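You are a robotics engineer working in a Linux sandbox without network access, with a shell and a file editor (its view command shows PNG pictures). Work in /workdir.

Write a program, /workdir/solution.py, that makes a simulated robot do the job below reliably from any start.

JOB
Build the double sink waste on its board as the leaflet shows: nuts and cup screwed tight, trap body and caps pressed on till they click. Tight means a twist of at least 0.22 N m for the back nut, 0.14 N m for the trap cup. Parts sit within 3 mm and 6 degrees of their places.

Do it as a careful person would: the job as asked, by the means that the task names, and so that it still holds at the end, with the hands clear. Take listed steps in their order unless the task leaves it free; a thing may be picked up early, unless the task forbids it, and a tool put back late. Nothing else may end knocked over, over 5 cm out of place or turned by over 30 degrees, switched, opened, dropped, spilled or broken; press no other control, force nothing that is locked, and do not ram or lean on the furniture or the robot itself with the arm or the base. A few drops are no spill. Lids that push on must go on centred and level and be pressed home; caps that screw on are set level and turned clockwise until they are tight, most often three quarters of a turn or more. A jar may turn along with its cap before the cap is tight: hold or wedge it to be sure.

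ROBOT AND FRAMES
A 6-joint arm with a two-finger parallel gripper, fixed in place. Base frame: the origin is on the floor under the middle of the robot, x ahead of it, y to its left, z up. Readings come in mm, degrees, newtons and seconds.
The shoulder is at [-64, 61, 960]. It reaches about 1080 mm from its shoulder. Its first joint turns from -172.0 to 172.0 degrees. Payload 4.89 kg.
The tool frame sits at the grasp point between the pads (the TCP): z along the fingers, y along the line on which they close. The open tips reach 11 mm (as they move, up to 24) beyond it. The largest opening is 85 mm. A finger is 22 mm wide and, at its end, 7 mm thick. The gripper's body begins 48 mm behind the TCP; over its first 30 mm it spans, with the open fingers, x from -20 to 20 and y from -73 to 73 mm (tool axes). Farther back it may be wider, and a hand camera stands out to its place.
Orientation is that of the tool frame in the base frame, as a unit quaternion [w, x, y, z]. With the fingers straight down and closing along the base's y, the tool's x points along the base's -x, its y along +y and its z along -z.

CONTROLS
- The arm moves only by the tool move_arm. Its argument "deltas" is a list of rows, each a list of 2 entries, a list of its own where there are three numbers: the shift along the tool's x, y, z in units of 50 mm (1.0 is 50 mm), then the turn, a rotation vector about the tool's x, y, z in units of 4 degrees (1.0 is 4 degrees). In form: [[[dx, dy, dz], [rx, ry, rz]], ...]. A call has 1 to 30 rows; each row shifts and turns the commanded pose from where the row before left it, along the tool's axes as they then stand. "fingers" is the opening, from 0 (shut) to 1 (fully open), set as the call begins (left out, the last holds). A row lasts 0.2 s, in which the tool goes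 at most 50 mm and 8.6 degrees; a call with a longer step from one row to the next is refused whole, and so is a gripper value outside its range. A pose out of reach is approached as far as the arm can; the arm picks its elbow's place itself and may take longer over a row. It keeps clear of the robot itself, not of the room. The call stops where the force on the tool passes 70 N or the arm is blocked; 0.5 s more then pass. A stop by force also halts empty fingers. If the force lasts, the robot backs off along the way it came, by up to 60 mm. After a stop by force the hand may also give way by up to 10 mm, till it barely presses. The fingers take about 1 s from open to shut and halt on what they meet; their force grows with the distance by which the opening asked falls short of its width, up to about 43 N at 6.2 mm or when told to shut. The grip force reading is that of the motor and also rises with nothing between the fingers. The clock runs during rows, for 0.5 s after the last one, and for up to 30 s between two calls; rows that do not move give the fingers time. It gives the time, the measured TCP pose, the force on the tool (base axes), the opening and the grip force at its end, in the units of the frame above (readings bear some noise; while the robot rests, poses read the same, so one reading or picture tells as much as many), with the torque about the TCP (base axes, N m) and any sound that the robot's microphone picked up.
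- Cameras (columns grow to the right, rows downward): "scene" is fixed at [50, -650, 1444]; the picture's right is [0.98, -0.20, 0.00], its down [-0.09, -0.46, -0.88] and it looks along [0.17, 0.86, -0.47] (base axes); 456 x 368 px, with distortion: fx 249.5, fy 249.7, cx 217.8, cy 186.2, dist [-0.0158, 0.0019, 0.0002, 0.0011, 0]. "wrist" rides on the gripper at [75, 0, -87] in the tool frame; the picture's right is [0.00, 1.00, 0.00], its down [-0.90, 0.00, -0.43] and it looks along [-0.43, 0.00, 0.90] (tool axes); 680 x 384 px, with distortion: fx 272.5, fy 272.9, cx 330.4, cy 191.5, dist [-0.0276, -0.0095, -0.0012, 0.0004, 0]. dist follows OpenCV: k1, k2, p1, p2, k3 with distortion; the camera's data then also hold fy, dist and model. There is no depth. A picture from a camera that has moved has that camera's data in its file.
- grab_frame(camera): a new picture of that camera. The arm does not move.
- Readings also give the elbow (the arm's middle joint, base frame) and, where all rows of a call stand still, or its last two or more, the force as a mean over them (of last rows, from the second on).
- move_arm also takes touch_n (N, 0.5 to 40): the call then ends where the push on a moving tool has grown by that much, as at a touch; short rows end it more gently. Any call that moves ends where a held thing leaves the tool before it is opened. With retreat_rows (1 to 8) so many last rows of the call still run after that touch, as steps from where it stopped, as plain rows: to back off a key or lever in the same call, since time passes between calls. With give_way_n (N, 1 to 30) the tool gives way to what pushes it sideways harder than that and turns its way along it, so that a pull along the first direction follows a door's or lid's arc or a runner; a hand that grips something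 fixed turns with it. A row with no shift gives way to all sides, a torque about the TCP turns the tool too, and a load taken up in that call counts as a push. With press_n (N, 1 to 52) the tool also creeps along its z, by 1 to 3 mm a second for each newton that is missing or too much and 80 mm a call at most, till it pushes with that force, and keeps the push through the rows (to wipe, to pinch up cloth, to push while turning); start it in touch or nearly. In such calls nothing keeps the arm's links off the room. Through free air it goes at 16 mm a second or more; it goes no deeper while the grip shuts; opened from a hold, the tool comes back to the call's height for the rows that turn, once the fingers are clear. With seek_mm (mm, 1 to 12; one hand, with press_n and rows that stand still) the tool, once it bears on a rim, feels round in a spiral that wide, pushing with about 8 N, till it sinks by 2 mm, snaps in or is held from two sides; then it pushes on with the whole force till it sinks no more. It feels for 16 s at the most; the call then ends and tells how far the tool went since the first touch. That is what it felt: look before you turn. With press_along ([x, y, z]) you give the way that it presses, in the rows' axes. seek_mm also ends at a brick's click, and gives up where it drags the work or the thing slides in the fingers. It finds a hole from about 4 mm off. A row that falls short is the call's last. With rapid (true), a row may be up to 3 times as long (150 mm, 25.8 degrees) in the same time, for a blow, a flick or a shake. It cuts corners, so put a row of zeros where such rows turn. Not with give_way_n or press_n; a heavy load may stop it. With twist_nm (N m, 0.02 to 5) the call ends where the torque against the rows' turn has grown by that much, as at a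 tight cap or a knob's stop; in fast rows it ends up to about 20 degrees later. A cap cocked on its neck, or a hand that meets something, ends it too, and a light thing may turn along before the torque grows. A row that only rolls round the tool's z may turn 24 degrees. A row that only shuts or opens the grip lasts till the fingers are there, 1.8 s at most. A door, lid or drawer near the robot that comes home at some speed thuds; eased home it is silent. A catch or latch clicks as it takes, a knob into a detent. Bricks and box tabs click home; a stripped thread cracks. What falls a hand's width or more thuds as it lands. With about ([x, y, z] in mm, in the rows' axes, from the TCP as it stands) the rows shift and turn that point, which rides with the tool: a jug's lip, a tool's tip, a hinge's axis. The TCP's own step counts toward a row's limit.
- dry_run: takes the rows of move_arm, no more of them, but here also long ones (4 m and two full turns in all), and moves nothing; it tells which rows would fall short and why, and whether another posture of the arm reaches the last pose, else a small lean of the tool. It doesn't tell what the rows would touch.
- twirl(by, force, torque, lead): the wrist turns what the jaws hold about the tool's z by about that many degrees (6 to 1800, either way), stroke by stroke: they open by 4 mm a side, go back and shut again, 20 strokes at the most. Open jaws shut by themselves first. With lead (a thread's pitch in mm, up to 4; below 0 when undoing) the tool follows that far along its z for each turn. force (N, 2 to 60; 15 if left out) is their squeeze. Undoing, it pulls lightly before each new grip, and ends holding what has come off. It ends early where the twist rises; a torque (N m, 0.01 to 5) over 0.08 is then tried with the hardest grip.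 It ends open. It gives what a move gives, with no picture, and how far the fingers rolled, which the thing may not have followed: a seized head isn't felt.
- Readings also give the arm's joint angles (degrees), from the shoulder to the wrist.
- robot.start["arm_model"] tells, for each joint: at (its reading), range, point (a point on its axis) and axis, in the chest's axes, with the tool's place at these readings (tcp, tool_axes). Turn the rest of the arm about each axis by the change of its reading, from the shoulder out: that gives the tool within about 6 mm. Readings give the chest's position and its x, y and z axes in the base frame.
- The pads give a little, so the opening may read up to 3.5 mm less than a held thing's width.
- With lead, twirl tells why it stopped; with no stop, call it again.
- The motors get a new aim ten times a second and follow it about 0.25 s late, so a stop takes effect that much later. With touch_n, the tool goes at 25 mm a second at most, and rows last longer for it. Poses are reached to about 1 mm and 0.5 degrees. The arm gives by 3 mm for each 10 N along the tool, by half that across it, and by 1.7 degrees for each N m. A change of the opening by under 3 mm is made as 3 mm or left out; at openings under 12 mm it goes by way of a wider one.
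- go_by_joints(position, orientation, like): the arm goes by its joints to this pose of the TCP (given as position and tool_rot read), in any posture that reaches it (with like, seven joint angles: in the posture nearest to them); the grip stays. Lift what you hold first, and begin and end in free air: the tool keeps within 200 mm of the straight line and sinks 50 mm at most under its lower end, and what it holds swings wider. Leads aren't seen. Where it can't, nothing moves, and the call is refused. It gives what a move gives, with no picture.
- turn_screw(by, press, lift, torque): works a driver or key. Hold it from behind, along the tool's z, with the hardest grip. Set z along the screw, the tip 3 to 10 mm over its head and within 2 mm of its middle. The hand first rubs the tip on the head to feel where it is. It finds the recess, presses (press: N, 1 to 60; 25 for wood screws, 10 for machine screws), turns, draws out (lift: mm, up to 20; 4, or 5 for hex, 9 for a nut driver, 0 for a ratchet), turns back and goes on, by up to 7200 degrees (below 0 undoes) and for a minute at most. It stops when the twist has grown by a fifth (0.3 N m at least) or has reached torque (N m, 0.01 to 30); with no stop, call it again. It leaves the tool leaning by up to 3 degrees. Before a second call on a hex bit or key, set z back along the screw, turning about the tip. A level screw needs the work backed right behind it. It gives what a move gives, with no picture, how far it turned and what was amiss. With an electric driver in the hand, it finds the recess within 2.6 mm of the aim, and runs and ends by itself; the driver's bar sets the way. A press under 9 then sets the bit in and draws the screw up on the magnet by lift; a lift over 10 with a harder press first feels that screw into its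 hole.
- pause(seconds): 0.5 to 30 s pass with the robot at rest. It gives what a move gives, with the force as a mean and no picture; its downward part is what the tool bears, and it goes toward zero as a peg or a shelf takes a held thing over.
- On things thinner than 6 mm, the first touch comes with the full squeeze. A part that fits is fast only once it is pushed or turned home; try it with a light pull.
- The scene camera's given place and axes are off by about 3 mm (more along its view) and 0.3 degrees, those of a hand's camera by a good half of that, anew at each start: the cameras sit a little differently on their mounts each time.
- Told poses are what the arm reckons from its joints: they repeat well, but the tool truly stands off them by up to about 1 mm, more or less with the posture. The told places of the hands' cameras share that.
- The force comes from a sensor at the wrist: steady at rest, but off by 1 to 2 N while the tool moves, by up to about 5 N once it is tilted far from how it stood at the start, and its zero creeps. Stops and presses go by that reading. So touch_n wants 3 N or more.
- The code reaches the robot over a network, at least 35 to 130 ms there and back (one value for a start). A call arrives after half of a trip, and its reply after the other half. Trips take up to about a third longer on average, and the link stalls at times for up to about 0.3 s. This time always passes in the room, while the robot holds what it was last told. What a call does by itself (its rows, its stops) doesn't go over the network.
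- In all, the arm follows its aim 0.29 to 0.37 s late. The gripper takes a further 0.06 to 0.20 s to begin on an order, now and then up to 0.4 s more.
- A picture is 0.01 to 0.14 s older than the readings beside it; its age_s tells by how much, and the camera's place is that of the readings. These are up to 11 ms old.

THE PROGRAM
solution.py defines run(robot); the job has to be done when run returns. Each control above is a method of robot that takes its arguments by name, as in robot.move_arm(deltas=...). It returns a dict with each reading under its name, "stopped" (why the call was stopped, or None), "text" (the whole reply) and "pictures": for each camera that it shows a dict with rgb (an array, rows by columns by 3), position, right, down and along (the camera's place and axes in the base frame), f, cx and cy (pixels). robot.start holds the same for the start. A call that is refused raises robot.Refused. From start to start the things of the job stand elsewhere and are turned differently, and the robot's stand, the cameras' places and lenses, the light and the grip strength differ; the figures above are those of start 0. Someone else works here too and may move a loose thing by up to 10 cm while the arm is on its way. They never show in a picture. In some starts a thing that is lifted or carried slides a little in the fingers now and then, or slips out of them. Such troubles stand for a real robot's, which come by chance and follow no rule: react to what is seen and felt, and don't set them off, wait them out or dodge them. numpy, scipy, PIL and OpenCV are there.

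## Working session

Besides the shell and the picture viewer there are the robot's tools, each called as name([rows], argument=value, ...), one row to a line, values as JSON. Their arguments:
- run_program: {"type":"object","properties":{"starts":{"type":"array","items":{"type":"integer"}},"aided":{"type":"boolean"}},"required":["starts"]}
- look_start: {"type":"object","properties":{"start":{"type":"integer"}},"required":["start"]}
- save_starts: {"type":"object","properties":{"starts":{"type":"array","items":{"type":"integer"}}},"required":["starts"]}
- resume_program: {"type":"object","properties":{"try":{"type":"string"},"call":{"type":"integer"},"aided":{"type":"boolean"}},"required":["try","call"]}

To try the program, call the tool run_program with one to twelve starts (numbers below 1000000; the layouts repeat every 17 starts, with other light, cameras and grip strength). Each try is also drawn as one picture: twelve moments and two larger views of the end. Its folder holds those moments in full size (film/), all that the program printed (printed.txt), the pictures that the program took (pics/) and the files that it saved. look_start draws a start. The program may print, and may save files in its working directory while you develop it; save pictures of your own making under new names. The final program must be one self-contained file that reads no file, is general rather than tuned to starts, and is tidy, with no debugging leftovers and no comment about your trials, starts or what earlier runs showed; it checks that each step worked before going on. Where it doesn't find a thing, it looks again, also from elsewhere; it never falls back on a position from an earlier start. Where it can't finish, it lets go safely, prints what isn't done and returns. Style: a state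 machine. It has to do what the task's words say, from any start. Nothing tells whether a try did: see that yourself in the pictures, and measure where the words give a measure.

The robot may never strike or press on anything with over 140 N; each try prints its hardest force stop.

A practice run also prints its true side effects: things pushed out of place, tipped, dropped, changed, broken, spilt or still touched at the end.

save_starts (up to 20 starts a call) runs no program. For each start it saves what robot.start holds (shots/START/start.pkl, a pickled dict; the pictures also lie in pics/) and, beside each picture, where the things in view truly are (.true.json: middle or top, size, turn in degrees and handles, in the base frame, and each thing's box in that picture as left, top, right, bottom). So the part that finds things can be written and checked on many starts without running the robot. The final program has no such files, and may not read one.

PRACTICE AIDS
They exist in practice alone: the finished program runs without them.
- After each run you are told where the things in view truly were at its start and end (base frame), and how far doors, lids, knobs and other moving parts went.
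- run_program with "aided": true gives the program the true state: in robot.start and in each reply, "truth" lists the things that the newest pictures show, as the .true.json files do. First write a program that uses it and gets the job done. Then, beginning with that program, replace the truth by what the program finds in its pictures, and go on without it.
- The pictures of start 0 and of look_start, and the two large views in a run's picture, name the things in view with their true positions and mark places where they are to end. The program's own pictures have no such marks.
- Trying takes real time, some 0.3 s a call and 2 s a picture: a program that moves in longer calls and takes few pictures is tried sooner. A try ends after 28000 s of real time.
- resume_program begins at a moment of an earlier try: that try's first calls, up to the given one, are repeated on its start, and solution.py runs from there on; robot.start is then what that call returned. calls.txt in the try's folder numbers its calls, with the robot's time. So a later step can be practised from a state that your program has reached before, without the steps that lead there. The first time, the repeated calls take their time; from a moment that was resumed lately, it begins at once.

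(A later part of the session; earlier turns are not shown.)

```bash
cd /workdir && cat src/c_parts.py
```

```text
# ---------------------------------------------------------------- the parts

@dataclass(frozen=True)
class Rod:
    """A cylinder in a part's frame, whose origin is under the part's axis. With no length it is a ball."""
    start: tuple
    end: tuple
    radius: float
    bore: float = 0.0

    def holds(self, points):
        """Which of these points lie in the rod's material."""
        span, offset = np.subtract(self.end, self.start), points - self.start
        along = offset @ unit(span)
        radius = np.linalg.norm(offset - along[..., None] * unit(span), axis=-1)
        return (radius <= self.radius) & (radius >= self.bore) & (along >= 0) & (along <= np.linalg.norm(span))

    def pierced(self, eye, points):
        """Which sight lines from the eye through these points pass through the rod."""
        start, span, rays = np.array(self.start), np.subtract(self.end, self.start), points - eye
        if not span.any():
            return np.linalg.norm(np.cross(start - eye, unit(rays)), axis=1) < self.radius - 0.05
        axis = unit(span)
        ends = np.sort(np.outer([(start - eye) @ axis, (start + span - eye) @ axis], 1 / (rays @ axis + 1e-9)), 0)
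        offset, across = np.cross(eye - start, axis), np.cross(rays, axis)
        nearest = np.clip(-(across @ offset) / ((across ** 2).sum(1) + 1e-9), *ends)
        return np.linalg.norm(offset + nearest[:, None] * across, axis=1) < self.radius - 0.05

    def outline(self, eye, spacing):
        """Rows of point, tangent and outward direction along the outline that the eye sees."""
        start, end = np.array(self.start, float), np.array(self.end, float)
        ball = self.start == self.end
        axis = unit(eye - start if ball else end - start)
        second = unit(np.cross(axis, (1, 0, 0) if ball else eye - start))
        first = np.cross(second, axis)
        distance, rows = (eye - start) @ first, []
        for radius, way in ((self.radius, 1), (self.bore, -1)):
            angles = np.linspace(0, 2 * np.pi, int(2 * np.pi * radius / spacing), endpoint=False)[:, None]
            radial = np.cos(angles) * first + np.sin(angles) * second
            if ball:
                sine = radius / np.linalg.norm(eye - start)
                rim = start + radius * (sine * axis + np.sqrt(max(0, 1 - sine ** 2)) * radial)
                return np.stack([rim, np.cross(axis, radial), radial], 1)
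            wall_seen = way * (distance * np.cos(angles[:, 0]) - radius) > 0
            for centre, face in ((start, -axis), (end, axis)):
                edge = radial[wall_seen != ((eye - centre) @ face > 0)]
                rows.append(np.stack([centre + radius * edge, np.cross(axis, edge), way * edge], 1))
        if distance > self.radius:
            line = np.linspace(start, end, int(np.linalg.norm(end - start) / spacing) + 2)[1:-1]
            for angle in np.arccos(self.radius / distance) * np.array([-1, 1]):
                radial = np.cos(angle) * first + np.sin(angle) * second
                rows.append(np.stack(np.broadcast_arrays(line + self.radius * radial, axis, radial), 1))
        return np.concatenate(rows)


def post(radius, low, high, x=0.0, **options):
    return Rod((x, 0, low), (x, 0, high), radius, **options)


@dataclass(frozen=True)
class Kind:
    """A kind of part. It is gripped where it is width across, with the fingertips at grip_level."""
    name: str
    count: int
    colour: str
    rods: tuple
    height: float
    radius: float
    width: float
    grip_level: float
    period: float = 0.0


def pipe_half(side):
    elbow = [post(20.3, z, z, side * x) for x, z in ((95, 46), (102.5, 44), (108, 38.5), (110, 31))]
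    return (post(25.3, 2, 23.3, side * 110), post(8.9, 60, 84.5, side * 68), *elbow)


GASKET = Kind("gasket", 2, "black", (post(29.8, 0, 7.7, bore=23.5),), 8, 29, 7.5, 2.0)
NUT = Kind("back nut", 2, "white", (post(29.5, 2, 14.7, bore=23.3),), 15, 29, 57.5, 4.0)
SEAL = Kind("seal ring", 2, "blue", (post(26, 0, 7.9, bore=20.1),), 8, 26, 51, 2.0)
CAP = Kind("blanking cap", 2, "grey", (post(13.5, 16.9, 17.2),), 18, 13.5, 27, 4.0)
TUBE = Kind("dip tube", 1, "white", (post(14.3, 2, 46.3),), 46, 14, 28, 32.0)
CUP = Kind("trap cup", 1, "white", (post(29.1, 1.5, 45.5),), 49, 29, 58.3, 25.0)
BODY = Kind("trap body", 1, "white",
            (post(28.9, 24, 56.5), post(26, 1.3, 24), post(25.1, 56.5, 68.3), Rod((20, 0, 41.5), (57.3, 0, 41.5), 15)),
            68, 29, 49.5, 59.0, 360)
PIPE = Kind("twin pipe", 1, "white",
            (Rod((-95, 0, 46), (95, 0, 46), 20.3), post(19.2, 60, 91), *pipe_half(-1), *pipe_half(1)),
            92, 25, 39, 75.0, 180)
KINDS = (PIPE, BODY, CUP, NUT, TUBE, CAP, GASKET, SEAL)
WASTE = Kind("waste", 2, "white", (post(42, 0, 22), post(23, 22, 47), post(19.5, 47, 75)), 75, 42, 39, 60.0)
BOARD_HEIGHT = 18.0


@dataclass(eq=False)
class Part:
    kind: Kind
    foot: np.ndarray
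    yaw: float = 0.0

    def to_base(self, points):
        return self.foot + np.asarray(points, float) @ rotation(self.yaw * UP).T

    def from_base(self, points):
        return (points - self.foot) @ rotation(self.yaw * UP)

    def pillars(self):
        """Upright cylinders (x, y, top, radius) that cover the part."""
        pillars = []
        for rod in self.kind.rods:
            start, end = self.to_base([rod.start, rod.end])
            if rod.start[2] != rod.end[2]:
                pillars.append((*end, rod.radius))
            else:
                count = 2 + int(apart(start, end) / 15)
                pillars += [(*(point + rod.radius * UP), rod.radius) for point in np.linspace(start, end, count)]
        return np.array(pillars)


def outline(rods, eye, spacing=4.0):
    """The outline of several rods together."""
    pieces = []
    for rod in rods:
        rows = rod.outline(eye, spacing)
        for other in rods:
            if other is not rod:
                rows = rows[~other.pierced(eye, rows[:, 0])]
        pieces.append(rows)
    return np.concatenate(pieces)


def ramp(values, low, high):
    return np.clip((values - low) / (high - low), 0, 1)


class Palette:
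    """Turns pictures into images in which parts of one colour stand out, whatever the light."""
    CONTRAST = {"white": 0.14, "grey": 0.1, "blue": 0.15, "black": 0.12}

    def __init__(self, view, board_points):
        colours = view.rgb[view.clear > 0]
        self.table = np.median(colours[colours[:, 2] > 1.1 * colours[:, 0]], 0).astype(np.float32)
        wood = sample(view.rgb, view.project(board_points)) / self.table
        self.wood = float(np.percentile(self._warmth(wood[:, 0], wood[:, 2]), 70))

    @staticmethod
    def _warmth(red, blue):
        return (red - blue) / (red + blue + 0.3)

    def image(self, view, name):
        """A colour's name gives its contrast image; with ' area', the likelihood of such a part at each pixel."""
        if not view.images:
            red, green, blue = np.moveaxis(view.rgb / self.table, 2, 0)
            warmth, light = self._warmth(red, blue) / self.wood, (green + blue) / 2
            white = np.minimum(warmth, 1.9 * (1 - warmth))
            black = ramp(-light, -0.55, -0.3)
            pale = np.maximum(ramp(white, 0.1, 0.28), ramp(-light, -0.35, -0.25))
            view.images = {"white": white, "grey": red - blue, "blue": blue - red, "black": -light,
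                           "white area": pale, "grey area": pale, "black area": black,
                           "blue area": ramp(blue - red, 0.15, 0.45), "not table": ramp(warmth, 0.15, 0.3)}
        return view.images[name]

    def on_plan(self, views, name, grid):
        """For each point of the grid, the least value that the image has there in any view; -1 if unseen."""
        least = np.full(grid.shape[:2], 2, np.float32)
        for view in views:
            pixels = view.project(grid)
            least = np.where(view.sees(pixels), np.minimum(least, sample(self.image(view, name), pixels)), least)
        return np.where(least > 1.5, -1, least)


def fit_outline(guess, views, palette, others, searches, spread):
    """The part moved onto its outline, with the numbers of outline points that lie on an edge and that are in view."""
    kind = guess.kind

    def contours(values):
        part, listed = Part(kind, values[:3], values[3]), []
        for view in views:
            rows = outline(kind.rods, part.from_base(view.eye))
            for other in others:
                if apart(other.foot, part.foot) < 300:
                    eye, points = other.from_base(view.eye), other.from_base(part.to_base(rows[:, 0]))
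                    rows = rows[~np.any([rod.pierced(eye, points) for rod in other.kind.rods], 0)]

            def trace(values, view=view, rows=rows):
                turned = rows @ rotation(values[3] * UP).T
                pixels, normals = trace_points(view, turned[:, 0] + values[:3], turned[:, 1], turned[:, 2])
                return pixels + values[4] * normals, normals
            if len(rows) and view.sees(trace(values)[0]).sum() > 5:
                listed.append((view, palette.image(view, kind.colour), palette.CONTRAST[kind.colour], trace))
        return listed

    spread = (*spread[:3], spread[3] if kind.period else 0.01, 0.25)
    values, shares = fit_edges(contours, [*guess.foot, guess.yaw, 0.0], spread, searches)
    return (Part(kind, values[:3], values[3]), *np.sum(shares + [(0, 0)], 0))


def fit_part(guess, views, palette, others=(), searches=(8, 5, 3, 2), spread=(15, 15, 0.01, 15)):
    """Fits a part's place to the views. Returns the part and the share of its outline that was found."""
    part, hit, seen = fit_outline(guess, views, palette, others, searches, spread)
    if part.kind is BODY:
        turned = [fit_outline(Part(BODY, part.foot, yaw), views, palette, others, (7, 3), (0.3, 0.3, 0.01, 8))
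                  for yaw in range(-180, 180, 12)]
        best = max(turned, key=lambda fit: 2 * fit[1] - fit[2])[0]
        part, hit, seen = fit_outline(best, views, palette, others, searches, spread)
    return part, hit / max(seen, 20)


def match(plan, inside, outside):
    """How much better the plan is filled under inside than under outside, with the pattern at each place."""
    def mean(image, kernel):
        return cv2.filter2D(image, -1, kernel.astype(np.float32) / kernel.sum(), borderType=cv2.BORDER_CONSTANT)
    return mean(np.maximum(plan, 0), inside) - mean(np.where(plan < 0, 0.3, plan).astype(np.float32), outside)


def guess_places(kind, views, palette, middle, half_width, count):
    """Places round middle where the views hint at a part of this kind standing at middle's height."""
    cell = 2.5
    level = (kind.rods[0].start[2] + kind.rods[0].end[2]) / 2
    grid = plan_grid(middle, half_width, cell, middle[2] + level)
    plan = palette.on_plan(views, kind.colour + " area", grid)
    extent = max(np.hypot(*rod.end[:2]) + rod.radius for rod in kind.rods) + 10
    patch = plan_grid((0, 0), cell * np.ceil(extent / cell), cell, level)
    yaws, scores = np.arange(0, kind.period or 1, 5 if kind is PIPE else 15), []
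    for yaw in yaws:
        inside = np.any([rod.holds(patch @ rotation(yaw * UP)) for rod in kind.rods], 0)
        margin = cell * ndimage.distance_transform_edt(~inside)
        scores.append(match(plan, inside, (margin > 3) & (margin < 9)))
    best = np.max(scores, 0)
    return [Part(kind, at_height(grid[index], middle[2]), yaws[np.argmax([score[index] for score in scores])])
            for index in peaks(best - 0.25, 9, count)]


def overlap(part, other):
    """How deep two parts' plans reach into each other; below zero, the room between them."""
    mine, theirs = part.pillars(), other.pillars()
    distance = np.linalg.norm(mine[:, None, :2] - theirs[:, :2], axis=-1)
    return (mine[:, None, 3] + theirs[:, 3] - distance).max()


def find_parts(kind, views, palette, middle, half_width, known, least=0.6):
    """Parts of this kind round middle that are none of the known ones, with their shares, the clearest first."""
    def is_known(part, others):
        return any(overlap(part, other) > 8 for other in others if other.kind is not WASTE or kind is not PIPE)

    guesses = [guess for guess in guess_places(kind, views, palette, middle, half_width, 40)
               if not is_known(guess, known)]
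    fits = []
    for guess in guesses[:kind.count + 4]:
        near = sorted((view for view in views if view.sees(view.project(guess.foot[None]))[0]),
                      key=lambda view: np.linalg.norm(view.eye - guess.foot))[:4]
        part, hit, seen = fit_outline(guess, near, palette, known, (6, 4, 2, 2), (15, 15, 0.01, 15))
        fits.append((part, hit / max(seen, 20)))
    found = []
    for part, share in sorted(fits, key=lambda fit: -fit[1]):
        if share >= least and not is_known(part, known + [other for other, _ in found]):
            found.append((part, share))
    return found


def find_leaflet(views, palette, middle, back):
    """Upright cylinders that cover the leaflet, which leans back behind the board; none if it is not seen."""
    cell, half_width = 4.0, 210.0
    grid = plan_grid(middle + 200 * heading(back), 400, cell, middle[2] + 5)
    plan = palette.on_plan(views, "not table", grid)
    best_score, best = 0.35, None
    for yaw in back + np.arange(-15, 16, 1.5):
        depth, width = np.moveaxis(plan_grid((0, 0), 252, cell, 0) @ rotation(yaw * UP), 2, 0)[:2]
        inside = (depth > 0) & (depth < 40) & (abs(width) < half_width)
        before = (depth > -14) & (depth < -2) & (abs(width) < half_width)
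        beside = (depth > 0) & (depth < 40) & (abs(abs(width) - half_width - 15) < 13)
        score = (match(plan, inside, before) + match(plan, inside, beside)) / 2
        score[(grid - middle) @ heading(back) < 90] = 0
        if score.max() > best_score:
            best_score, best = score.max(), (grid[np.unravel_index(score.argmax(), score.shape)], yaw)
    if best is None:
        return np.zeros((0, 4))
    foot, yaw = best
    return np.array([(*(foot + (depth + 8) * heading(yaw) + width * heading(yaw + 90) + (1.96 * depth + 12) * UP), 10)
                     for depth in np.linspace(0, 128, 12) for width in np.linspace(-203, 203, 30)])



def find_table_edge(views, palette, middle):
    """The outline of the table's top on the plan, as far as it is seen."""
    grid = plan_grid(middle, 640, 8, middle[2])
    plan = palette.on_plan(views, "not table", grid)
    bare = (plan >= 0) & (plan < 0.1) & (palette.on_plan(views, "black area", grid) < 0.1)
    labels, _ = ndimage.label(ndimage.binary_opening(bare, np.ones((3, 3))))
    largest = np.bincount(labels[labels > 0]).argmax()
    return cv2.convexHull(grid[labels == largest][:, :2].astype(np.float32))
```

```bash
cd /workdir && cat src/d_plan.py
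```

```text
# ---------------------------------------------------------------- planning

PAD_HALF_WIDTH = 11.0
GASKET_WALL = 25.0
ROOM_ROUND_PART = 13.5


@dataclass(frozen=True)
class Fit:
    """How a kind of part goes on. Levels are those of its foot above the table."""
    kind: Kind
    sides: tuple        # its seats, along the board from the middle
    home: float         # level when it is home
    rest: float         # level at which it first comes to rest
    entry: float        # level at which it passes the top of what it goes on
    feel_gap: float     # opening at which the fingertips land on its top
    push: float = 0.0
    clicks: bool = False
    torque: float = 0.0


LEAFLET = (Fit(GASKET, (-110, 110), 22, 73.5, 75, 42, push=7),
           Fit(NUT, (-110, 110), 30, 36.5, 75, 50, torque=0.5),
           Fit(SEAL, (-110, 110), 47, 47, 75, 43, push=12),
           Fit(PIPE, (0,), 55, 55, 75, 28, push=20),
           Fit(CAP, (-68, 68), 126, 127, 140, 13, push=22, clicks=True),
           Fit(BODY, (0,), 126, 127.3, 147, 39, push=32, clicks=True),
           Fit(TUBE, (0,), 174, 174, 194, 18, push=15),
           Fit(CUP, (0,), 182, 189, 220, 20, torque=0.33))


@dataclass(eq=False)
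class Grip:
    """A part, and the tool's pose at which the fingers hold it there."""
    part: Part
    pose: Pose

    def pose_for(self, foot, turn=0.0):
        """The tool's pose that brings the part to this foot, turned by so much."""
        turned = rotation(turn * UP)
        return Pose(foot + turned @ (self.pose.at - self.part.foot), self.pose.yaw + turn, turned @ self.pose.lean)

    def part_at(self, pose):
        turn = pose.yaw - self.pose.yaw
        return Part(self.part.kind, pose.at + rotation(turn * UP) @ (self.part.foot - self.pose.at), self.part.yaw + turn)


def grip_pose(part, yaw, lean=0.0):
    """The pose that grips the part. A leaning hand has its camera on top and grips near the pads' lower corner."""
    kind = part.kind
    pose = Pose(np.zeros(3), yaw, lean_toward(yaw + 180, lean))
    corner = pose.axes @ (-PAD_HALF_WIDTH, 0, tip_reach(kind.width))
    inset = min(PAD_HALF_WIDTH, 2 / np.tan(np.radians(lean + 0.01)))
    aside = GASKET_WALL if kind is GASKET else 0
    return pose.placed(part.foot + kind.grip_level * UP - corner + inset * heading(yaw) + aside * heading(yaw + 90))


def hover(pose, kind):
    """The pose from which the fingers go down round a part."""
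    return pose.moved((kind.height - kind.grip_level + 22) * UP)


def clearance(balls, pillars):
    beside = np.linalg.norm(balls[:, None, :2] - pillars[:, :2], axis=-1) - pillars[:, 3]
    above = balls[:, None, 2] - pillars[:, 2]
    distance = np.where((beside > 0) & (above > 0), np.hypot(beside, above), np.maximum(beside, above))
    return (distance - balls[:, None, 3]).min()


class Scene:
    """What is known to stand on the table, and the moves that keep clear of it."""

    def __init__(self, linkage, tops):
        self.linkage = linkage
        self.table = tops[0][2] - WASTE_HEIGHT
        self.middle = at_height(tops.mean(0), self.table)
        outward = linkage.azimuth(self.middle)
        self.back = outward + wrap(2 * (bearing(tops[1] - tops[0]) + 90 - outward)) / 2
        self.wastes = [Part(WASTE, at_height(top, self.table)) for top in tops]
        self.built, self.loose = list(self.wastes), []
        self.board = np.array([(*self.point(depth, side, BOARD_HEIGHT), 12)
                               for depth in range(-40, 41, 20) for side in range(-150, 151, 20)])
        self.leaflet = np.zeros((0, 4))
        self.edge = None

    def point(self, depth=0.0, side=0.0, level=0.0):
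        return self.middle + depth * heading(self.back) + side * heading(self.back + 90) + level * UP

    def seat(self, fit, side):
        return Part(fit.kind, self.point(0, side, fit.home), self.back + (90 if fit.kind is PIPE else 0))

    def parts(self, but=None):
        return [part for part in self.built + self.loose if part is not but]

    def pillars(self, but=None):
        return np.vstack([self.board, self.leaflet] + [part.pillars() for part in self.parts(but)])

    def room_to_edge(self, point):
        return cv2.pointPolygonTest(self.edge, (float(point[0]), float(point[1])), True)

    def in_the_way(self, part):
        """Whether a loose part stands where the hand has yet to work round a waste."""
        if sum(built.kind is SEAL for built in self.built) == SEAL.count:
            return False
        nuts = [Part(NUT, waste.foot + 30 * UP) for waste in self.wastes]
        hands = [self.linkage.balls(grip_pose(nut, yaw), 72) for nut in nuts for yaw in range(0, 360, 20)]
        return clearance(np.vstack(hands), part.pillars()) < 5

    def yaws_at(self, point, spacing=10):
        return self.linkage.swing(point) + np.arange(-160, 161, spacing)

    def plan_grip(self, part, seat=None, leans=(0,)):
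        """Yaw and lean of a grip with room round the hand, from which the seat can be reached; or None."""
        kind, pillars = part.kind, self.pillars(but=part)
        outward = self.linkage.azimuth(part.foot)
        for lean in leans:
            if lean:
                yaws = [outward + way * 180 + skew for way in (-1, 1) for skew in range(-50, 51, 5)]
            elif kind is PIPE:
                yaws = [part.yaw + 90 + half_turn for half_turn in range(-540, 541, 180)]
            else:
                yaws = self.yaws_at(part.foot)
            options = []
            for yaw in yaws:
                pose = grip_pose(part, yaw, lean)
                if not (self.linkage.can_reach(pose) and self.linkage.can_reach(hover(pose, kind))):
                    continue
                if seat and kind.period and not self.turns_to(Grip(part, pose), seat):
                    continue
                room = clearance(self.linkage.balls(pose, kind.width + ROOM_ROUND_PART), pillars)
                options.append((min(room, 25) - abs(wrap(yaw - outward - 180 * bool(lean))) / 40, room, yaw))
            if options and max(options)[1] > (8 if lean else 1):
                return max(options)[2], lean
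        return None

    def turns_to(self, grip, seat):
        """The turns of the hand with which it can bring the gripped part to its seat."""
        period = seat.kind.period or 20
        first = (seat.yaw - grip.part.yaw) % period if seat.kind.period else 0
        return [turn for turn in first + np.arange(-360, 360, period)
                if self.linkage.can_reach(grip.pose_for(seat.foot + 50 * UP, turn))]

    def plan_turn(self, grip, seat):
        """The turn that leaves the hand enough room at the seat, with the least turning."""
        pillars = np.vstack([self.leaflet] + [part.pillars() for part in self.parts(but=grip.part)
                                              if apart(part.foot, seat.foot) > 5])

        def merit(turn):
            balls = self.linkage.balls(grip.pose_for(seat.foot, turn), seat.kind.width + ROOM_ROUND_PART)
            return min(clearance(balls, pillars), 15) - abs(turn) / 100
        return max(self.turns_to(grip, seat), key=merit)

    def plan_spot(self, grip):
        """Foot and turn for the nearest free place on the table from which the part is easy to take; or None."""
        part, kind, linkage = grip.part, grip.part.kind, self.linkage
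        pillars = self.pillars(but=part)
        points = plan_grid(self.middle, 480, 15, self.table).reshape(-1, 3)
        points = [foot for foot in points[np.argsort(np.linalg.norm(points - part.foot, axis=1))]
                  if self.room_to_edge(foot) > 60 and 450 < apart(foot, linkage.hub) < 880]
        for room in (38, 25, 12):
            for foot in points:
                swing = linkage.swing(foot) - linkage.swing(part.foot)
                for turn in (0, -45, 45, -90, 90) if kind is PIPE else (swing,):
                    spot, pose = Part(kind, foot, part.yaw + turn), grip.pose_for(foot, turn)
                    plan = spot.pillars() * (1, 1, 0, 1)
                    if (clearance(plan, pillars) > room and min(map(self.room_to_edge, plan)) > 55
                            and linkage.can_reach(pose) and not self.in_the_way(spot)
                            and clearance(linkage.balls(pose, kind.width + ROOM_ROUND_PART), pillars) > 10):
                        return foot, turn
        return None

    def plan_route(self, start, goal, gap, grip=None):
        """Poses that lead up from start, across at a height that clears everything, and down to the goal."""
        pillars = self.pillars(but=grip and grip.part)

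        def needed_rise(pose):
            shapes = self.linkage.balls(pose, gap)
            shapes[:, 2] -= shapes[:, 3]
            if grip:
                load = grip.part_at(pose)
                shapes = np.vstack([shapes, load.pillars() * (1, 1, 0, 1) + (0, 0, load.foot[2], 0)])
            near = np.linalg.norm(shapes[:, None, :2] - pillars[:, :2], axis=-1) < shapes[:, None, 3] + pillars[:, 3] + 14
            return np.max((pillars[:, 2] + 14 - shapes[:, None, 2])[near], initial=0)

        def route_through(stops):
            z = max(start.at[2], goal.at[2])
            while True:
                route = [self.linkage.within_reach(stop.raised_to(z)) for stop in stops]
                rise = max(needed_rise(a.toward(b, share)) for a, b in zip(route, route[1:])
                           for share in np.linspace(0, 1, 2 + int(apart(a.at, b.at) / 20 + abs(a.yaw - b.yaw) / 15)))
                if rise < 1 or z > self.table + 400:
                    return route
                z += min(rise, 60)

        route = route_through([start, goal])
        if route[0].at[2] > max(start.at[2], goal.at[2], self.table + 150) + 30:
            half_way = start.toward(goal, 0.5)
            detours = [route_through([start, half_way.moved(-distance * heading(self.back)), goal])
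                       for distance in (100, 200)]
            route = min([route] + detours, key=lambda route: route[0].at[2] + 10 * len(route))
        return route + [goal]
```

```bash
cd /workdir && cat src/e_job.py
```

```text
# ---------------------------------------------------------------- the job

SURVEY_STOPS = ((-30, 520, 0), (0, 520, 0), (30, 520, 0), (27, 780, 10), (9, 780, 10), (-9, 780, 10), (-27, 780, 10))
LEANS = (0, 10, 15, 20, 25, 30, 35, 40, 45, 50, 55)
MOST_SETBACKS = 10
FREE_TURN = 1030.0


class Job:
    """The state machine. Each state is a method that returns the next state; None ends the run."""

    def __init__(self, robot):
        self.robot = robot
        self.arm = Arm(robot)
        self.linkage = self.arm.linkage
        self.mount = np.zeros(6)
        self.steps = [(fit, side) for fit in LEAFLET for side in fit.sides]
        self.setbacks = 0
        self.scene = self.palette = self.overview = None
        self.part = self.grip = self.last_seen = None
        self.moving_aside = False

    def run(self):
        state = self.find_board
        while state:
            try:
                state = state()
            except Setback as setback:
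                print(f"{state.__name__}: {setback}")
                self.setbacks += 1
                state = self.recover if self.setbacks <= MOST_SETBACKS and self.palette else self.finish
            except (GiveUp, self.robot.Refused) as reason:
                print(f"{state.__name__}: {reason}")
                state = self.finish if state != self.finish else None
        for fit, _ in self.steps:
            print(f"not done: {fit.kind.name}")

    @property
    def fit(self):
        return self.steps[0][0]

    @property
    def seat(self):
        return self.scene.seat(*self.steps[0])

    # ------------------------------------------------------------ moving and looking

    def go(self, *goals, **options):
        if not self.arm.move(*goals, **options):
            raise Setback(f"the arm did not get through: {self.arm.stopped or 'out of reach'}")

    def travel(self, goal, gap=None):
        """Goes to the goal over everything in between, setting the opening on the way."""
        arm = self.arm
        grip = self.grip if arm.holding else None
        route = self.scene.plan_route(arm.aim, goal, max(arm.gap, gap or 0), grip)
        for k, pose in enumerate(route):
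            if k == 1 or np.linalg.norm(pose.at - arm.aim.at) > 0.5:
                self.go(pose, step=30 if grip else 45, gap=gap if k == 1 else None)

    def lower(self, goal, touch=5, step=4):
        """Goes down to the goal, making up for the arm's slack. Tells whether something was met on the way."""
        arm = self.arm
        slack, turn = arm.aim.at - arm.pose.at, arm.aim.yaw - arm.pose.yaw
        goal = goal.moved(slack, turn)
        return not arm.move(goal.raised_to(max(goal.at[2], arm.aim.at[2] - 3)), goal, step=step, touch_n=touch)

    def rise(self, height):
        arm = self.arm
        goal = arm.aim.raised_to(arm.pose.at[2] + height)
        while not self.linkage.can_reach(goal, 2) and goal.at[2] > arm.pose.at[2] + 5:
            goal = goal.moved(-5 * UP)
        self.go(goal, step=15)

    def look(self):
        return View(self.arm.picture(), self.arm.pose, self.arm.gap, self.mount)

    def polar(self, azimuth, radius, height, lean=0):
        at = at_height(self.linkage.hub + radius * heading(azimuth), USUAL_TABLE_HEIGHT + height)
        return Pose(at, azimuth, lean_toward(azimuth, lean))

    def look_round(self, skew=0):
        views = []
        for azimuth, radius, lean in SURVEY_STOPS:
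            pose = self.polar(self.linkage.azimuth(self.scene.middle) + azimuth + skew, radius, 295, lean)
            if not views:
                self.travel(pose, FULL_GAP)
            self.go(pose)
            views.append(self.look())
        return views

    def look_down_on(self, point, height, skew=0):
        self.travel(self.linkage.within_reach(
            Pose(at_height(point, self.scene.table + height), self.linkage.azimuth(point) + skew)), FULL_GAP)
        return self.look()

    def locate(self, part):
        """Puts right the place of a part that lies under the hand."""
        seen, share = fit_part(part, [self.look()], self.palette, self.scene.parts(but=part))
        if share < 0.5 or apart(seen.foot, part.foot) > 9:
            raise Setback(f"the {part.kind.name} is not where it was")
        shift = apart(seen.foot, part.foot)
        part.foot, part.yaw = seen.foot, seen.yaw
        return shift

    def feel_top(self, pose, top, gap, push=0.0, spread=0.0):
        """Height of what the fingertips land on near this top, after a push and a spreading; None if there is nothing."""
        arm, pose = self.arm, pose.raised_to(top + tip_reach(gap))
        self.go(pose.raised_to(arm.aim.at[2]), gap=gap)
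        if not (self.lower(pose.moved(5 * UP), step=5) or self.lower(pose.moved(-5 * UP), 4, 2)):
            return None
        if push:
            arm.move(*[arm.aim] * (18 if spread else 10), press_n=push, gap=gap + spread)
        return arm.pose.at[2] - tip_reach(gap + spread)

    # ------------------------------------------------------------ states: finding things

    def find_board(self):
        arm, linkage = self.arm, self.linkage
        start = linkage.azimuth(arm.pose.at)
        table = table_direction(self.robot.start["pictures"], linkage.hub)
        stops = [(skew, radius) for skew in (0, -15, 15, -35, 35, -60, 60, -90, 90) for radius in (720, 620)]
        self.go(arm.aim.raised_to(USUAL_TABLE_HEIGHT + 380), gap=FULL_GAP)
        for skew, radius in stops:
            azimuth = np.clip((start if table is None else table) + skew, -150, 150)
            here, reach = linkage.azimuth(arm.aim.at), apart(arm.aim.at, linkage.hub)
            self.go(*[self.polar(here + share * (azimuth - here), reach + share * (radius - reach), 380)
                      for share in np.linspace(0, 1, 2 + int(abs(azimuth - here) / 20))])
            self.overview = self.look()
            tops = spot_wastes(self.overview)
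            if tops is not None and self.measure_board(tops):
                return self.survey
        raise GiveUp("the board is not to be seen")

    def measure_board(self, tops):
        """Looks at both wastes from close by and from three sides, then feels their height."""
        arm, back, views = self.arm, Scene(self.linkage, tops).back, []
        overhead = Pose(at_height(tops.mean(0), arm.aim.at[2]), back)
        self.go(overhead)
        for point, height, turn in ((tops.mean(0), 110, 0), (tops[0], 70, 0), (tops[0], 70, -120), (tops[1], 70, -120),
                                    (tops[1], 70, 0), (tops[1], 70, 120), (tops[0], 70, 120), (tops[0], 70, 0)):
            self.go(Pose(point + height * UP, back + turn))
            views.append(self.look())
        tops, self.mount, share = calibrate(views, tops)
        rim = None
        if share > 0.7 and abs(apart(*tops) - WASTE_SPACING) < 3:
            rim = self.feel_top(Pose(tops[0], back + 90), tops[0][2] - 1, 26)
        self.go(arm.aim.raised_to(overhead.at[2]), gap=FULL_GAP)
        if rim is None:
            self.mount = np.zeros(6)
            return False
        self.mount[2] = tops[0][2] - 0.5 - rim
        tops[:, 2] = rim
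        self.scene = Scene(self.linkage, tops)
        self.overview.remount(self.mount)
        self.palette = Palette(self.overview, np.array([self.scene.point(0, side, BOARD_HEIGHT) for side in range(-45, 46, 3)]))
        return True

    def survey(self):
        scene = self.scene
        views = self.look_round() + [self.overview]
        scene.leaflet = find_leaflet(views, self.palette, scene.middle, scene.back)
        scene.edge = find_table_edge(views, self.palette, scene.middle)
        for kind in KINDS:
            self.gather(kind, views, scene.middle, 560)
        return self.choose

    def gather(self, kind, views, middle, half_width):
        """Adds the missing parts of this kind that the views show; doubtful ones get a closer look."""
        scene = self.scene
        for part, share in find_parts(kind, views, self.palette, middle, half_width, scene.parts(), 0.3):
            if sum(known.kind is kind for known in scene.parts()) >= kind.count:
                break
            if scene.room_to_edge(part.foot) < 0:
                continue
            if share < 0.85 or kind in (TUBE, BODY):
                close = [self.look_down_on(part.foot, kind.height + 100, skew) for skew in (-45, 45)]
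                part, share = fit_part(part, close, self.palette, scene.parts())
            if share > 0.6:
                scene.loose.append(part)

    def search(self):
        """Looks for a missing part: first where it was last seen, then all over the table."""
        scene, kind = self.scene, self.fit.kind if self.part is None else self.part.kind
        missing = kind.count - sum(known.kind is kind for known in scene.parts())
        for attempt in range(4):
            if attempt == 0 and self.last_seen is not None:
                middle, half_width = self.last_seen, 200
                views = [self.look_down_on(middle, 230, skew) for skew in (-60, 60)]
            else:
                middle, half_width, views = scene.middle, 620, self.look_round((0, 0, 8, -8)[attempt])
            for level in (0, BOARD_HEIGHT):
                self.gather(kind, views, at_height(middle, scene.table + level), half_width)
                if kind.count - sum(known.kind is kind for known in scene.parts()) < missing:
                    self.part = self.last_seen = None
                    return self.choose
        raise GiveUp(f"the {kind.name} is not to be found")

    # ------------------------------------------------------------ states: building

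    def choose(self):
        """Takes up a part that is in the way or too far off, else the one for the leaflet's next step."""
        scene = self.scene
        self.part = None
        if not self.steps:
            return self.finish
        awkward = [part for part in scene.loose if scene.in_the_way(part) or not scene.plan_grip(part)]
        wanted = [part for part in scene.loose if part.kind is self.fit.kind]
        if not wanted:
            return self.search
        self.moving_aside = bool(awkward)
        self.part = min(awkward or wanted, key=lambda part: apart(part.foot, self.linkage.hub))
        return self.pick

    def pick(self):
        arm, scene, part, kind = self.arm, self.scene, self.part, self.part.kind
        plan = None if self.moving_aside else scene.plan_grip(part, self.seat)
        if not plan:
            self.moving_aside = True
            plan = scene.plan_grip(part, leans=LEANS)
        if not plan:
            raise GiveUp(f"there is no way to grip the {kind.name}")
        yaw, lean = plan
        self.last_seen = part.foot
        self.travel(hover(grip_pose(part, yaw, lean), kind), kind.width + ROOM_ROUND_PART)
        yaw -= part.yaw * (kind is PIPE)
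        self.locate(part)
        yaw += part.yaw * (kind is PIPE)
        pose = grip_pose(part, yaw, lean)
        self.go(hover(pose, kind).moved(-10 * UP))
        if self.lower(pose, 6 + lean / 10, 5):
            raise Setback(f"the fingers met something on their way down to the {kind.name}")
        if self.locate(part) > 3:
            raise Setback(f"the {kind.name} has moved")
        arm.set_gap(0)
        if abs(arm.gap - kind.width) > 2.5:
            raise Setback(f"the grip on the {kind.name} is {arm.gap} mm wide")
        across = arm.axes[:, 1]
        aside = GASKET_WALL if kind is GASKET else 0
        part.foot = part.foot + across * ((arm.pose.at - part.foot) @ across - aside)
        self.grip = Grip(part, Pose(arm.pose.at, arm.pose.yaw, pose.lean))
        arm.holding = True
        self.rise(25)
        return self.set_aside if self.moving_aside else self.put_on

    def let_go(self):
        kind = self.part.kind
        self.arm.set_gap(kind.width + (9 if kind is GASKET else ROOM_ROUND_PART - 2))
        self.rise(kind.height - kind.grip_level + 12)

    def set_aside(self):
        spot = self.scene.plan_spot(self.grip)
        if spot is None:
            raise GiveUp("there is no free place on the table")
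        pose = self.grip.pose_for(*spot)
        self.travel(pose.moved(15 * UP))
        self.lower(pose.moved(-6 * UP), 5, 3)
        self.part.foot, self.part.yaw = at_height(self.grip.part_at(self.arm.pose).foot, self.scene.table), self.part.yaw + spot[1]
        self.let_go()
        return self.choose

    def put_on(self):
        arm, scene, fit, seat = self.arm, self.scene, self.fit, self.seat
        home = self.grip.pose_for(seat.foot, scene.plan_turn(self.grip, seat))
        rest = home.moved((fit.rest - fit.home) * UP)
        self.travel(home.moved((fit.entry - fit.home + 20) * UP))
        self.go(home.moved((fit.entry - fit.home + 10) * UP), step=5)
        self.lower(rest.moved((0 if fit.kind is GASKET else -4) * UP), 5, 3)
        for _ in range(2):
            if arm.pose.at[2] > rest.at[2] + 2.5 and fit.kind is not GASKET:
                arm.move(*[arm.aim] * 3, press_n=8, seek_mm=5)
        if arm.pose.at[2] > rest.at[2] + 2.5:
            self.rise(fit.entry - fit.rest + 15)
            raise Setback(f"the {fit.kind.name} does not go on")
        self.last_seen = seat.foot
        if fit.torque:
            return self.screw
        self.let_go()
        return self.square_outlet if fit.kind is BODY else self.check

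    def square_outlet(self):
        """Looks whether the trap body's outlet points to the board's back, and turns it while it is still loose."""
        arm, seat = self.arm, self.seat
        body = Part(BODY, seat.foot + (self.fit.rest - self.fit.home) * UP, seat.yaw)
        for _ in range(4):
            self.go(Pose(body.foot + 125 * UP, seat.yaw), gap=FULL_GAP)
            seen, share = fit_part(body, [self.look()], self.palette, self.scene.built, spread=(1, 1, 1, 15))
            error = wrap(seen.yaw - seat.yaw)
            if share < 0.4:
                break
            if abs(error) < 2.5:
                return self.check
            self.go(hover(grip_pose(body, seat.yaw + error / 2), BODY), gap=BODY.width + ROOM_ROUND_PART)
            self.lower(grip_pose(body, seat.yaw + error / 2))
            arm.set_gap(0)
            self.go(arm.aim.moved(turn=-error), turn=4)
            self.let_go()
        raise Setback("the outlet does not point to the back")

    def screw(self):
        """Turns the part clockwise, stroke by stroke, till it is tight."""
        arm, fit, seat = self.arm, self.fit, self.seat
        yaws = self.scene.yaws_at(seat.foot)
        first = grip_pose(Part(fit.kind, seat.foot + 1.5 * UP), yaws[-1])
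        free_turn = FREE_TURN
        for _ in range(8):
            arm.set_gap(fit.kind.width + 11)
            self.go(first, turn=20)
            slack = arm.twist
            arm.set_gap(0)
            if abs(arm.gap - fit.kind.width) > 2.5:
                raise Setback(f"the grip on the {fit.kind.name} is {arm.gap} mm wide")
            brisk = np.clip(free_turn, 0, arm.aim.yaw - yaws[3])
            free_turn -= brisk
            if all(arm.move(Pose(arm.aim.at, yaw), turn=pace, press_n=4, twist_nm=0.12)
                   for yaw, pace in ((arm.aim.yaw - brisk, 8), (yaws[3], 2)) if arm.aim.yaw - yaw > 2):
                continue
            while arm.twist - slack < fit.torque and arm.aim.yaw > yaws[0]:
                arm.move(arm.aim.moved(turn=-2))
            if arm.twist - slack >= fit.torque:
                self.let_go()
                return self.check
        self.let_go()
        raise Setback(f"the {fit.kind.name} does not get tight")

    def check(self):
        """Presses the part home with the fingertips, and feels whether its top is where it belongs."""
        arm, scene, fit, seat = self.arm, self.scene, self.fit, self.seat
        top = seat.foot[2] + fit.kind.height
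        pose = Pose(seat.foot, arm.aim.yaw)
        way = np.sign(self.linkage.swing(seat.foot) - pose.yaw) or 1
        for attempt, turn in enumerate((0, 60, 120, 30, 90, 150)):
            push = fit.push * (1 + 0.1 * attempt)
            if fit.kind is GASKET:
                felt = self.feel_top(pose.moved(turn=way * turn), scene.table + 47, fit.feel_gap, push, spread=9)
            else:
                felt = self.feel_top(pose.moved(turn=way * turn), top, fit.feel_gap, push)
            clicked = arm.clicked
            self.rise(max(15, scene.table + 110 - arm.pose.at[2]))
            if felt is None or felt < top - 2.5:
                break
            if felt < top + 2 and (clicked or not fit.clicks or attempt >= 2):
                scene.loose.remove(self.part)
                scene.built.append(seat)
                self.steps.pop(0)
                self.setbacks, self.last_seen = 0, None
                return self.choose
        raise Setback(f"the {fit.kind.name} is not home")

    def recover(self):
        arm, part = self.arm, self.part
        if arm.holding:
            return self.set_aside
        if part is None:
            self.rise(40)
            return self.choose
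        if arm.gap < 3 and "left the tool" in arm.stopped:
            self.last_seen = arm.pose.at
        arm.set_gap(max(arm.gap, part.kind.width + ROOM_ROUND_PART))
        self.rise(max(10, self.scene.table + 130 - arm.pose.at[2]))
        if part in self.scene.loose:
            self.scene.loose.remove(part)
        return self.search

    def finish(self):
        """Puts down whatever is still held and takes the hand clear."""
        arm = self.arm
        try:
            if arm.holding:
                self.set_aside()
        except (Setback, GiveUp):
            arm.set_gap(self.part.kind.width + ROOM_ROUND_PART)
        arm.move(self.linkage.within_reach(arm.aim.raised_to(max(arm.aim.at[2], USUAL_TABLE_HEIGHT + 340))))
        return None


def run(robot):
    Job(robot).run()
```

```bash
cd /workdir && cat dev/build.sh dev/hook.py dev/exp.sh dev/exp_head.py dev/sub.py; echo ------; cat dev/data.py; echo -----; cat /tmp/sv.py; ls runs | tail -15
```

```text
#!/bin/bash
cd /workdir; cat src/*.py > solution.py
if [ "$1" != final ]; then
python - <<'P' >> solution.py
import re
s=open('/workdir/src/e_job.py').read()
s=s[s.index('states: finding'):]
print('\nSTATES=',[n for n in re.findall(r'    def (\w+)\(self\)',s) if n not in ('let_go',)])
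P
cat dev/hook.py >> solution.py; fi
python -c "import ast;ast.parse(open('solution.py').read())"


# ---- development logging
import pickle, time as _time, traceback
np.set_printoptions(suppress=True,precision=1,linewidth=200)
LOG=[]; TR=open('trace.txt','w'); JOB=[None]; NCALL=[0]; AIDED=[False]
def tr(*a): print(*a,file=TR,flush=True)
def _truth(o):
    J=JOB[0]; T=o.get('truth')
    if not T or J is None or J.part is None: return ''
    c=[t for t in T if t['name']==J.part.kind.name]
    return ' | '.join(f"{t['centre']} z{t['foot_top_z']} tilt {t['tilt']} yaw {t['yaw']}" for t in c)
def _picture(self):
    o=self.robot.grab_frame(camera='wrist'); P=o['pictures']['wrist']; NCALL[0]+=1
    J=JOB[0]
    LOG.append(dict(P,rgb=cv2.imencode('.png',P['rgb'])[1],at=self.pose.at.copy(),yaw=self.pose.yaw,lean=self.pose.lean.copy(),truth=o.get('truth'),gap=self.gap,tag=getattr(J,'_state',''),call=NCALL[0],holding=self.holding,
        part=J and J.part and (J.part.kind.name,J.part.foot.copy(),J.part.yaw)))
    tr(f'{NCALL[0]:4d} PIC {len(LOG)-1}',_truth(o)); return P
Arm.picture=_picture
_read0=Arm._read
def _read(self,o):
    _read0(self,o); self._o=o
Arm._read=_read
_send0=Arm._send
def _send(self,rows,gap=None,**kw):
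    try: _send0(self,rows,gap,**kw)
    finally:
        o=self._o; NCALL[0]+=1
        ex={k:v for k,v in o.items() if k not in('time_s','position','force','moment','finger_gap','finger_force','stopped','text','pictures','tool_rot','joint angles','elbow','chest position','chest axes','truth','arm_model',"joints allow a turn about the tool's z of",'mean force') and not k.startswith('stopped in')}
        st=self.stopped.replace('the force on the tool changed by as much as was asked','TOUCH').replace("; the commanded pose now lies on the row's line, as far along as the tool got",'').replace('; the commanded pose now is the measured one','').replace('; the commanded pose is now the measured one','').replace('stopped in ','')
        tr(f"{NCALL[0]:4d} {o['time_s']:6.1f} n{len(rows):<2d}",o['position'],f"y{self.pose.yaw:.1f} l{np.linalg.norm(self.pose.lean):.1f}",'F',self.force,f'Mz {self.twist} g {self.gap}',{**kw,**({} if gap is None else {'gap':gap})} or '',st,ex or '')
Arm._send=_send
def _wrap(name,state=True):
    f=getattr(Job,name)
    def g(self,*a,**k):
        JOB[0]=self
        if state: self._state=name; tr('==',name,self.part.kind.name if self.part else '',self.part.foot if self.part else '')
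        try: r=f(self,*a,**k)
        except (Setback,GiveUp) as e:
            if state: tr('!!',type(e).__name__,e)
            raise
        if not state: tr('   ->',name,r if not isinstance(r,float) else round(r,2), self.part.foot if self.part and name=='locate' else '')
        return r
    g.__name__=name; setattr(Job,name,g)
for _n in STATES: _wrap(_n)
for _n in ('locate','feel_top'): _wrap(_n,False)
_lower0=Job.lower
def _lower(self,goal,*a,**k):
    if self.arm.holding and AIDED[0]:
        self.arm.picture(); e=self.grip.part_at(self.arm.pose); T=[t for t in LOG[-1]['truth'] if t['name']==e.kind.name]
        if T:
            t=min(T,key=lambda t:apart(t['centre'],e.foot)); c=np.array(t['centre'],float); c[2]-=e.kind.height/2; y=t['yaw']+90*(e.kind is BODY)
            if e.kind is BODY: c-=14.5*heading(y)
            tr('   INHAND',e.kind.name,'tool xyz',(c-e.foot)@self.arm.axes,'tilt',t['tilt'],'yaw',round((y-e.yaw+90)%180-90,1) if e.kind.period else '')
    sl=self.arm.aim.at-self.arm.pose.at; r=_lower0(self,goal,*a,**k)
    tr('   lower slack',sl.round(2).tolist(),'err',(self.arm.pose.at-goal.at).round(2).tolist(),r); return r
Job.lower=_lower
_fit0=fit_part
def fit_part(guess,views,*a,**k):
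    r=_fit0(guess,views,*a,**k)
    tr('   fit',guess.kind.name,r[0].foot,f'yaw {r[0].yaw:.1f} share {r[1]:.2f}')
    return r
def run(robot):
    J=Job(robot); JOB[0]=J; AIDED[0]=bool(robot.start.get('truth'))
    try: J.run()
    except Exception: tr(traceback.format_exc()); print(traceback.format_exc())
    pickle.dump(dict(pics=LOG,mount=J.mount,tops=J.scene and np.array([w.foot+75*UP for w in J.scene.wastes]),model={k:robot.start[k] for k in('arm_model','chest position')}),open('log.pkl','wb'))
    print('calls',NCALL[0],'time',J.arm._o['time_s'],'cpu',round(_time.process_time()))
#!/bin/bash
# usage: exp.sh RUN script.py
cd /workdir; dev/build.sh; python - <<P >> solution.py
import pickle
print('MODEL=',repr(pickle.dumps(pickle.load(open('/workdir/runs/$1/log.pkl','rb'))['model'])))
P
cat dev/exp_head.py $2 >> solution.py

def boot(robot,run):
    d=pickle.load(open(f'/workdir/runs/{run}/log.pkl','rb')) if 0 else pickle.loads(MODEL)
    for k,v in d.items(): robot.start.setdefault(k,v)
    return Arm(robot)
def tell(a,name,near):
    o=a.robot.grab_frame(camera='wrist'); c=[t for t in o['truth'] if t['name']==name]
    if not c: tr('   TRUE none'); return None
    t=min(c,key=lambda t:apart(t['centre'],near)); tr('   TRUE',name,t['centre'],'tilt',t['tilt'],'yaw',t['yaw'],t['foot_top_z'],t.get('size'),'ff',o.get('finger_force')); return t
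def sub(p,*pairs):
    p='/workdir/'+p; s=open(p).read()
    for a,b in pairs:
        assert s.count(a)==1,(p,a,s.count(a)); s=s.replace(a,b)
    open(p,'w').write(s)
------
import sys,glob,pickle,numpy as np,cv2,os
sys.path.insert(0,'/workdir/dev')
from mont import mont
_src=''.join(open(f).read() for f in sorted(glob.glob('/workdir/src/*.py')))
open(f'/tmp/S_mod{os.getpid()}.py','w').write(_src); os.replace(f'/tmp/S_mod{os.getpid()}.py','/tmp/S_mod.py'); sys.path.insert(0,'/tmp'); sys.dont_write_bytecode=True; cv2.setNumThreads(1)
from S_mod import *
np.set_printoptions(suppress=True,precision=2,linewidth=200)
def load(path):
    d=pickle.load(open(path,'rb'))
    for P in d['pics']: P['rgb']=cv2.imdecode(P['rgb'],1)
    return d
def dataset(n):
    d=load(sorted(glob.glob(f'/workdir/runs/02[0-3]_start{n+34}/log.pkl'))[-1])
    d['mount']=d['mount'].copy(); d['mount'][2]=d['tops'][0][2]-795.5; d['tops'][:,2]=795.5
    for P in d['pics']: P['view']=View(P,Pose(P['at'],P['yaw'],P['lean']),P['gap'],d['mount'])
    a,b=d['tops']; mid=(a+b)/2; back=bearing(b-a)+90; azb=bearing(mid-d['hub']); d['back']=azb+wrap(2*(back-azb))/2; d['mid']=mid
    return d
def axis_of(t):
    c=np.array(t['centre'],float); c[2]=t['foot_top_z'][0]
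    if t['name']=='trap body': c-=14.5*heading(t['yaw']+90)
    return c
BY={k.name:k for k in KINDS}
def true_part(t): return Part(BY[t['name']],axis_of(t),t['yaw']+(90 if t['name']=='trap body' else 0))
def overlay(v,part,size=(120,120),z=3,gain=1.2):
    rows=outline(part.kind.rods,part.from_base(v.eye),2.5); px=v.project(part.to_base(rows[:,0])); c=np.round((px.min(0)+px.max(0))/2)
    im=cv2.getRectSubPix(v.rgb,size,tuple(c))[...,::-1]; im=cv2.resize(im,None,fx=z,fy=z,interpolation=cv2.INTER_CUBIC); im=(im*gain).clip(0,255).astype(np.uint8)
    for p in px:
        q=(p-c+(np.array(size)-1)/2+.5)*z-.5; cv2.circle(im,tuple(np.round(q*16).astype(int)),14,(0,0,255),-1,cv2.LINE_AA,4)
    return im[::-1,::-1].copy()
def palette_of(d):
    a,b=d['tops']; return Palette(d['pics'][0]['view'],a+np.linspace(.3,.7,25)[:,None]*(b-a)-57.5*UP)
-----
import sys,time; sys.path.insert(0,'/workdir/dev')
from data import *
for n in range(int(sys.argv[1]),17,2):
    d=dataset(n); V=[P['view'] for P in d['pics'] if P['tag'] in('survey','over')]; pal=palette_of(d); t0=time.time()
    true=[true_part(t) for t in d['things'] if t['name']!='leaflet']
    mid=at_height(d['mid'],720); known=[Part(WASTE,at_height(t,720)) for t in d['tops']]; s=''
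    for k in KINDS:
        F=find_parts(k,V,pal,mid,560,known,least=0.3)
        for i,f in enumerate(F):
            near = sorted((view for view in V if view.sees(view.project(f.foot[None]))[0]),key=lambda view: np.linalg.norm(view.eye - f.foot))[:4]
            q=fit_part(f,near,pal,known,searches=(2,))[1]
            e=min(apart(f.foot,t.foot) for t in true if t.kind is k)
            if i<k.count: s+=' %s %.2f%s'%(k.name.split()[-1][:4],q,'' if e<3 else '!!%.0f'%e)
            else: s+=' [x%.2f]'%q
        if len(F)<k.count: s+=' MISSING '+k.name
        known+=F[:k.count]
    L=find_leaflet(V,pal,mid,d['back']); T=[t for t in d['things'] if t['name']=='leaflet'][0]
    print(n,'%.0fs'%(time.time()-t0),s,'leaf',np.round((L[:30,:3].mean(0)-T['centre'])@rotation(d['back']*UP))[:2] if len(L) else None,flush=True)
022_start48
022_start49
022_start50
023_start41
023_start44
024_start19
025_start19
026_start19
027_start19
028_start51
028_start52
028_start53
028_start54
029_start19
030_start19
```

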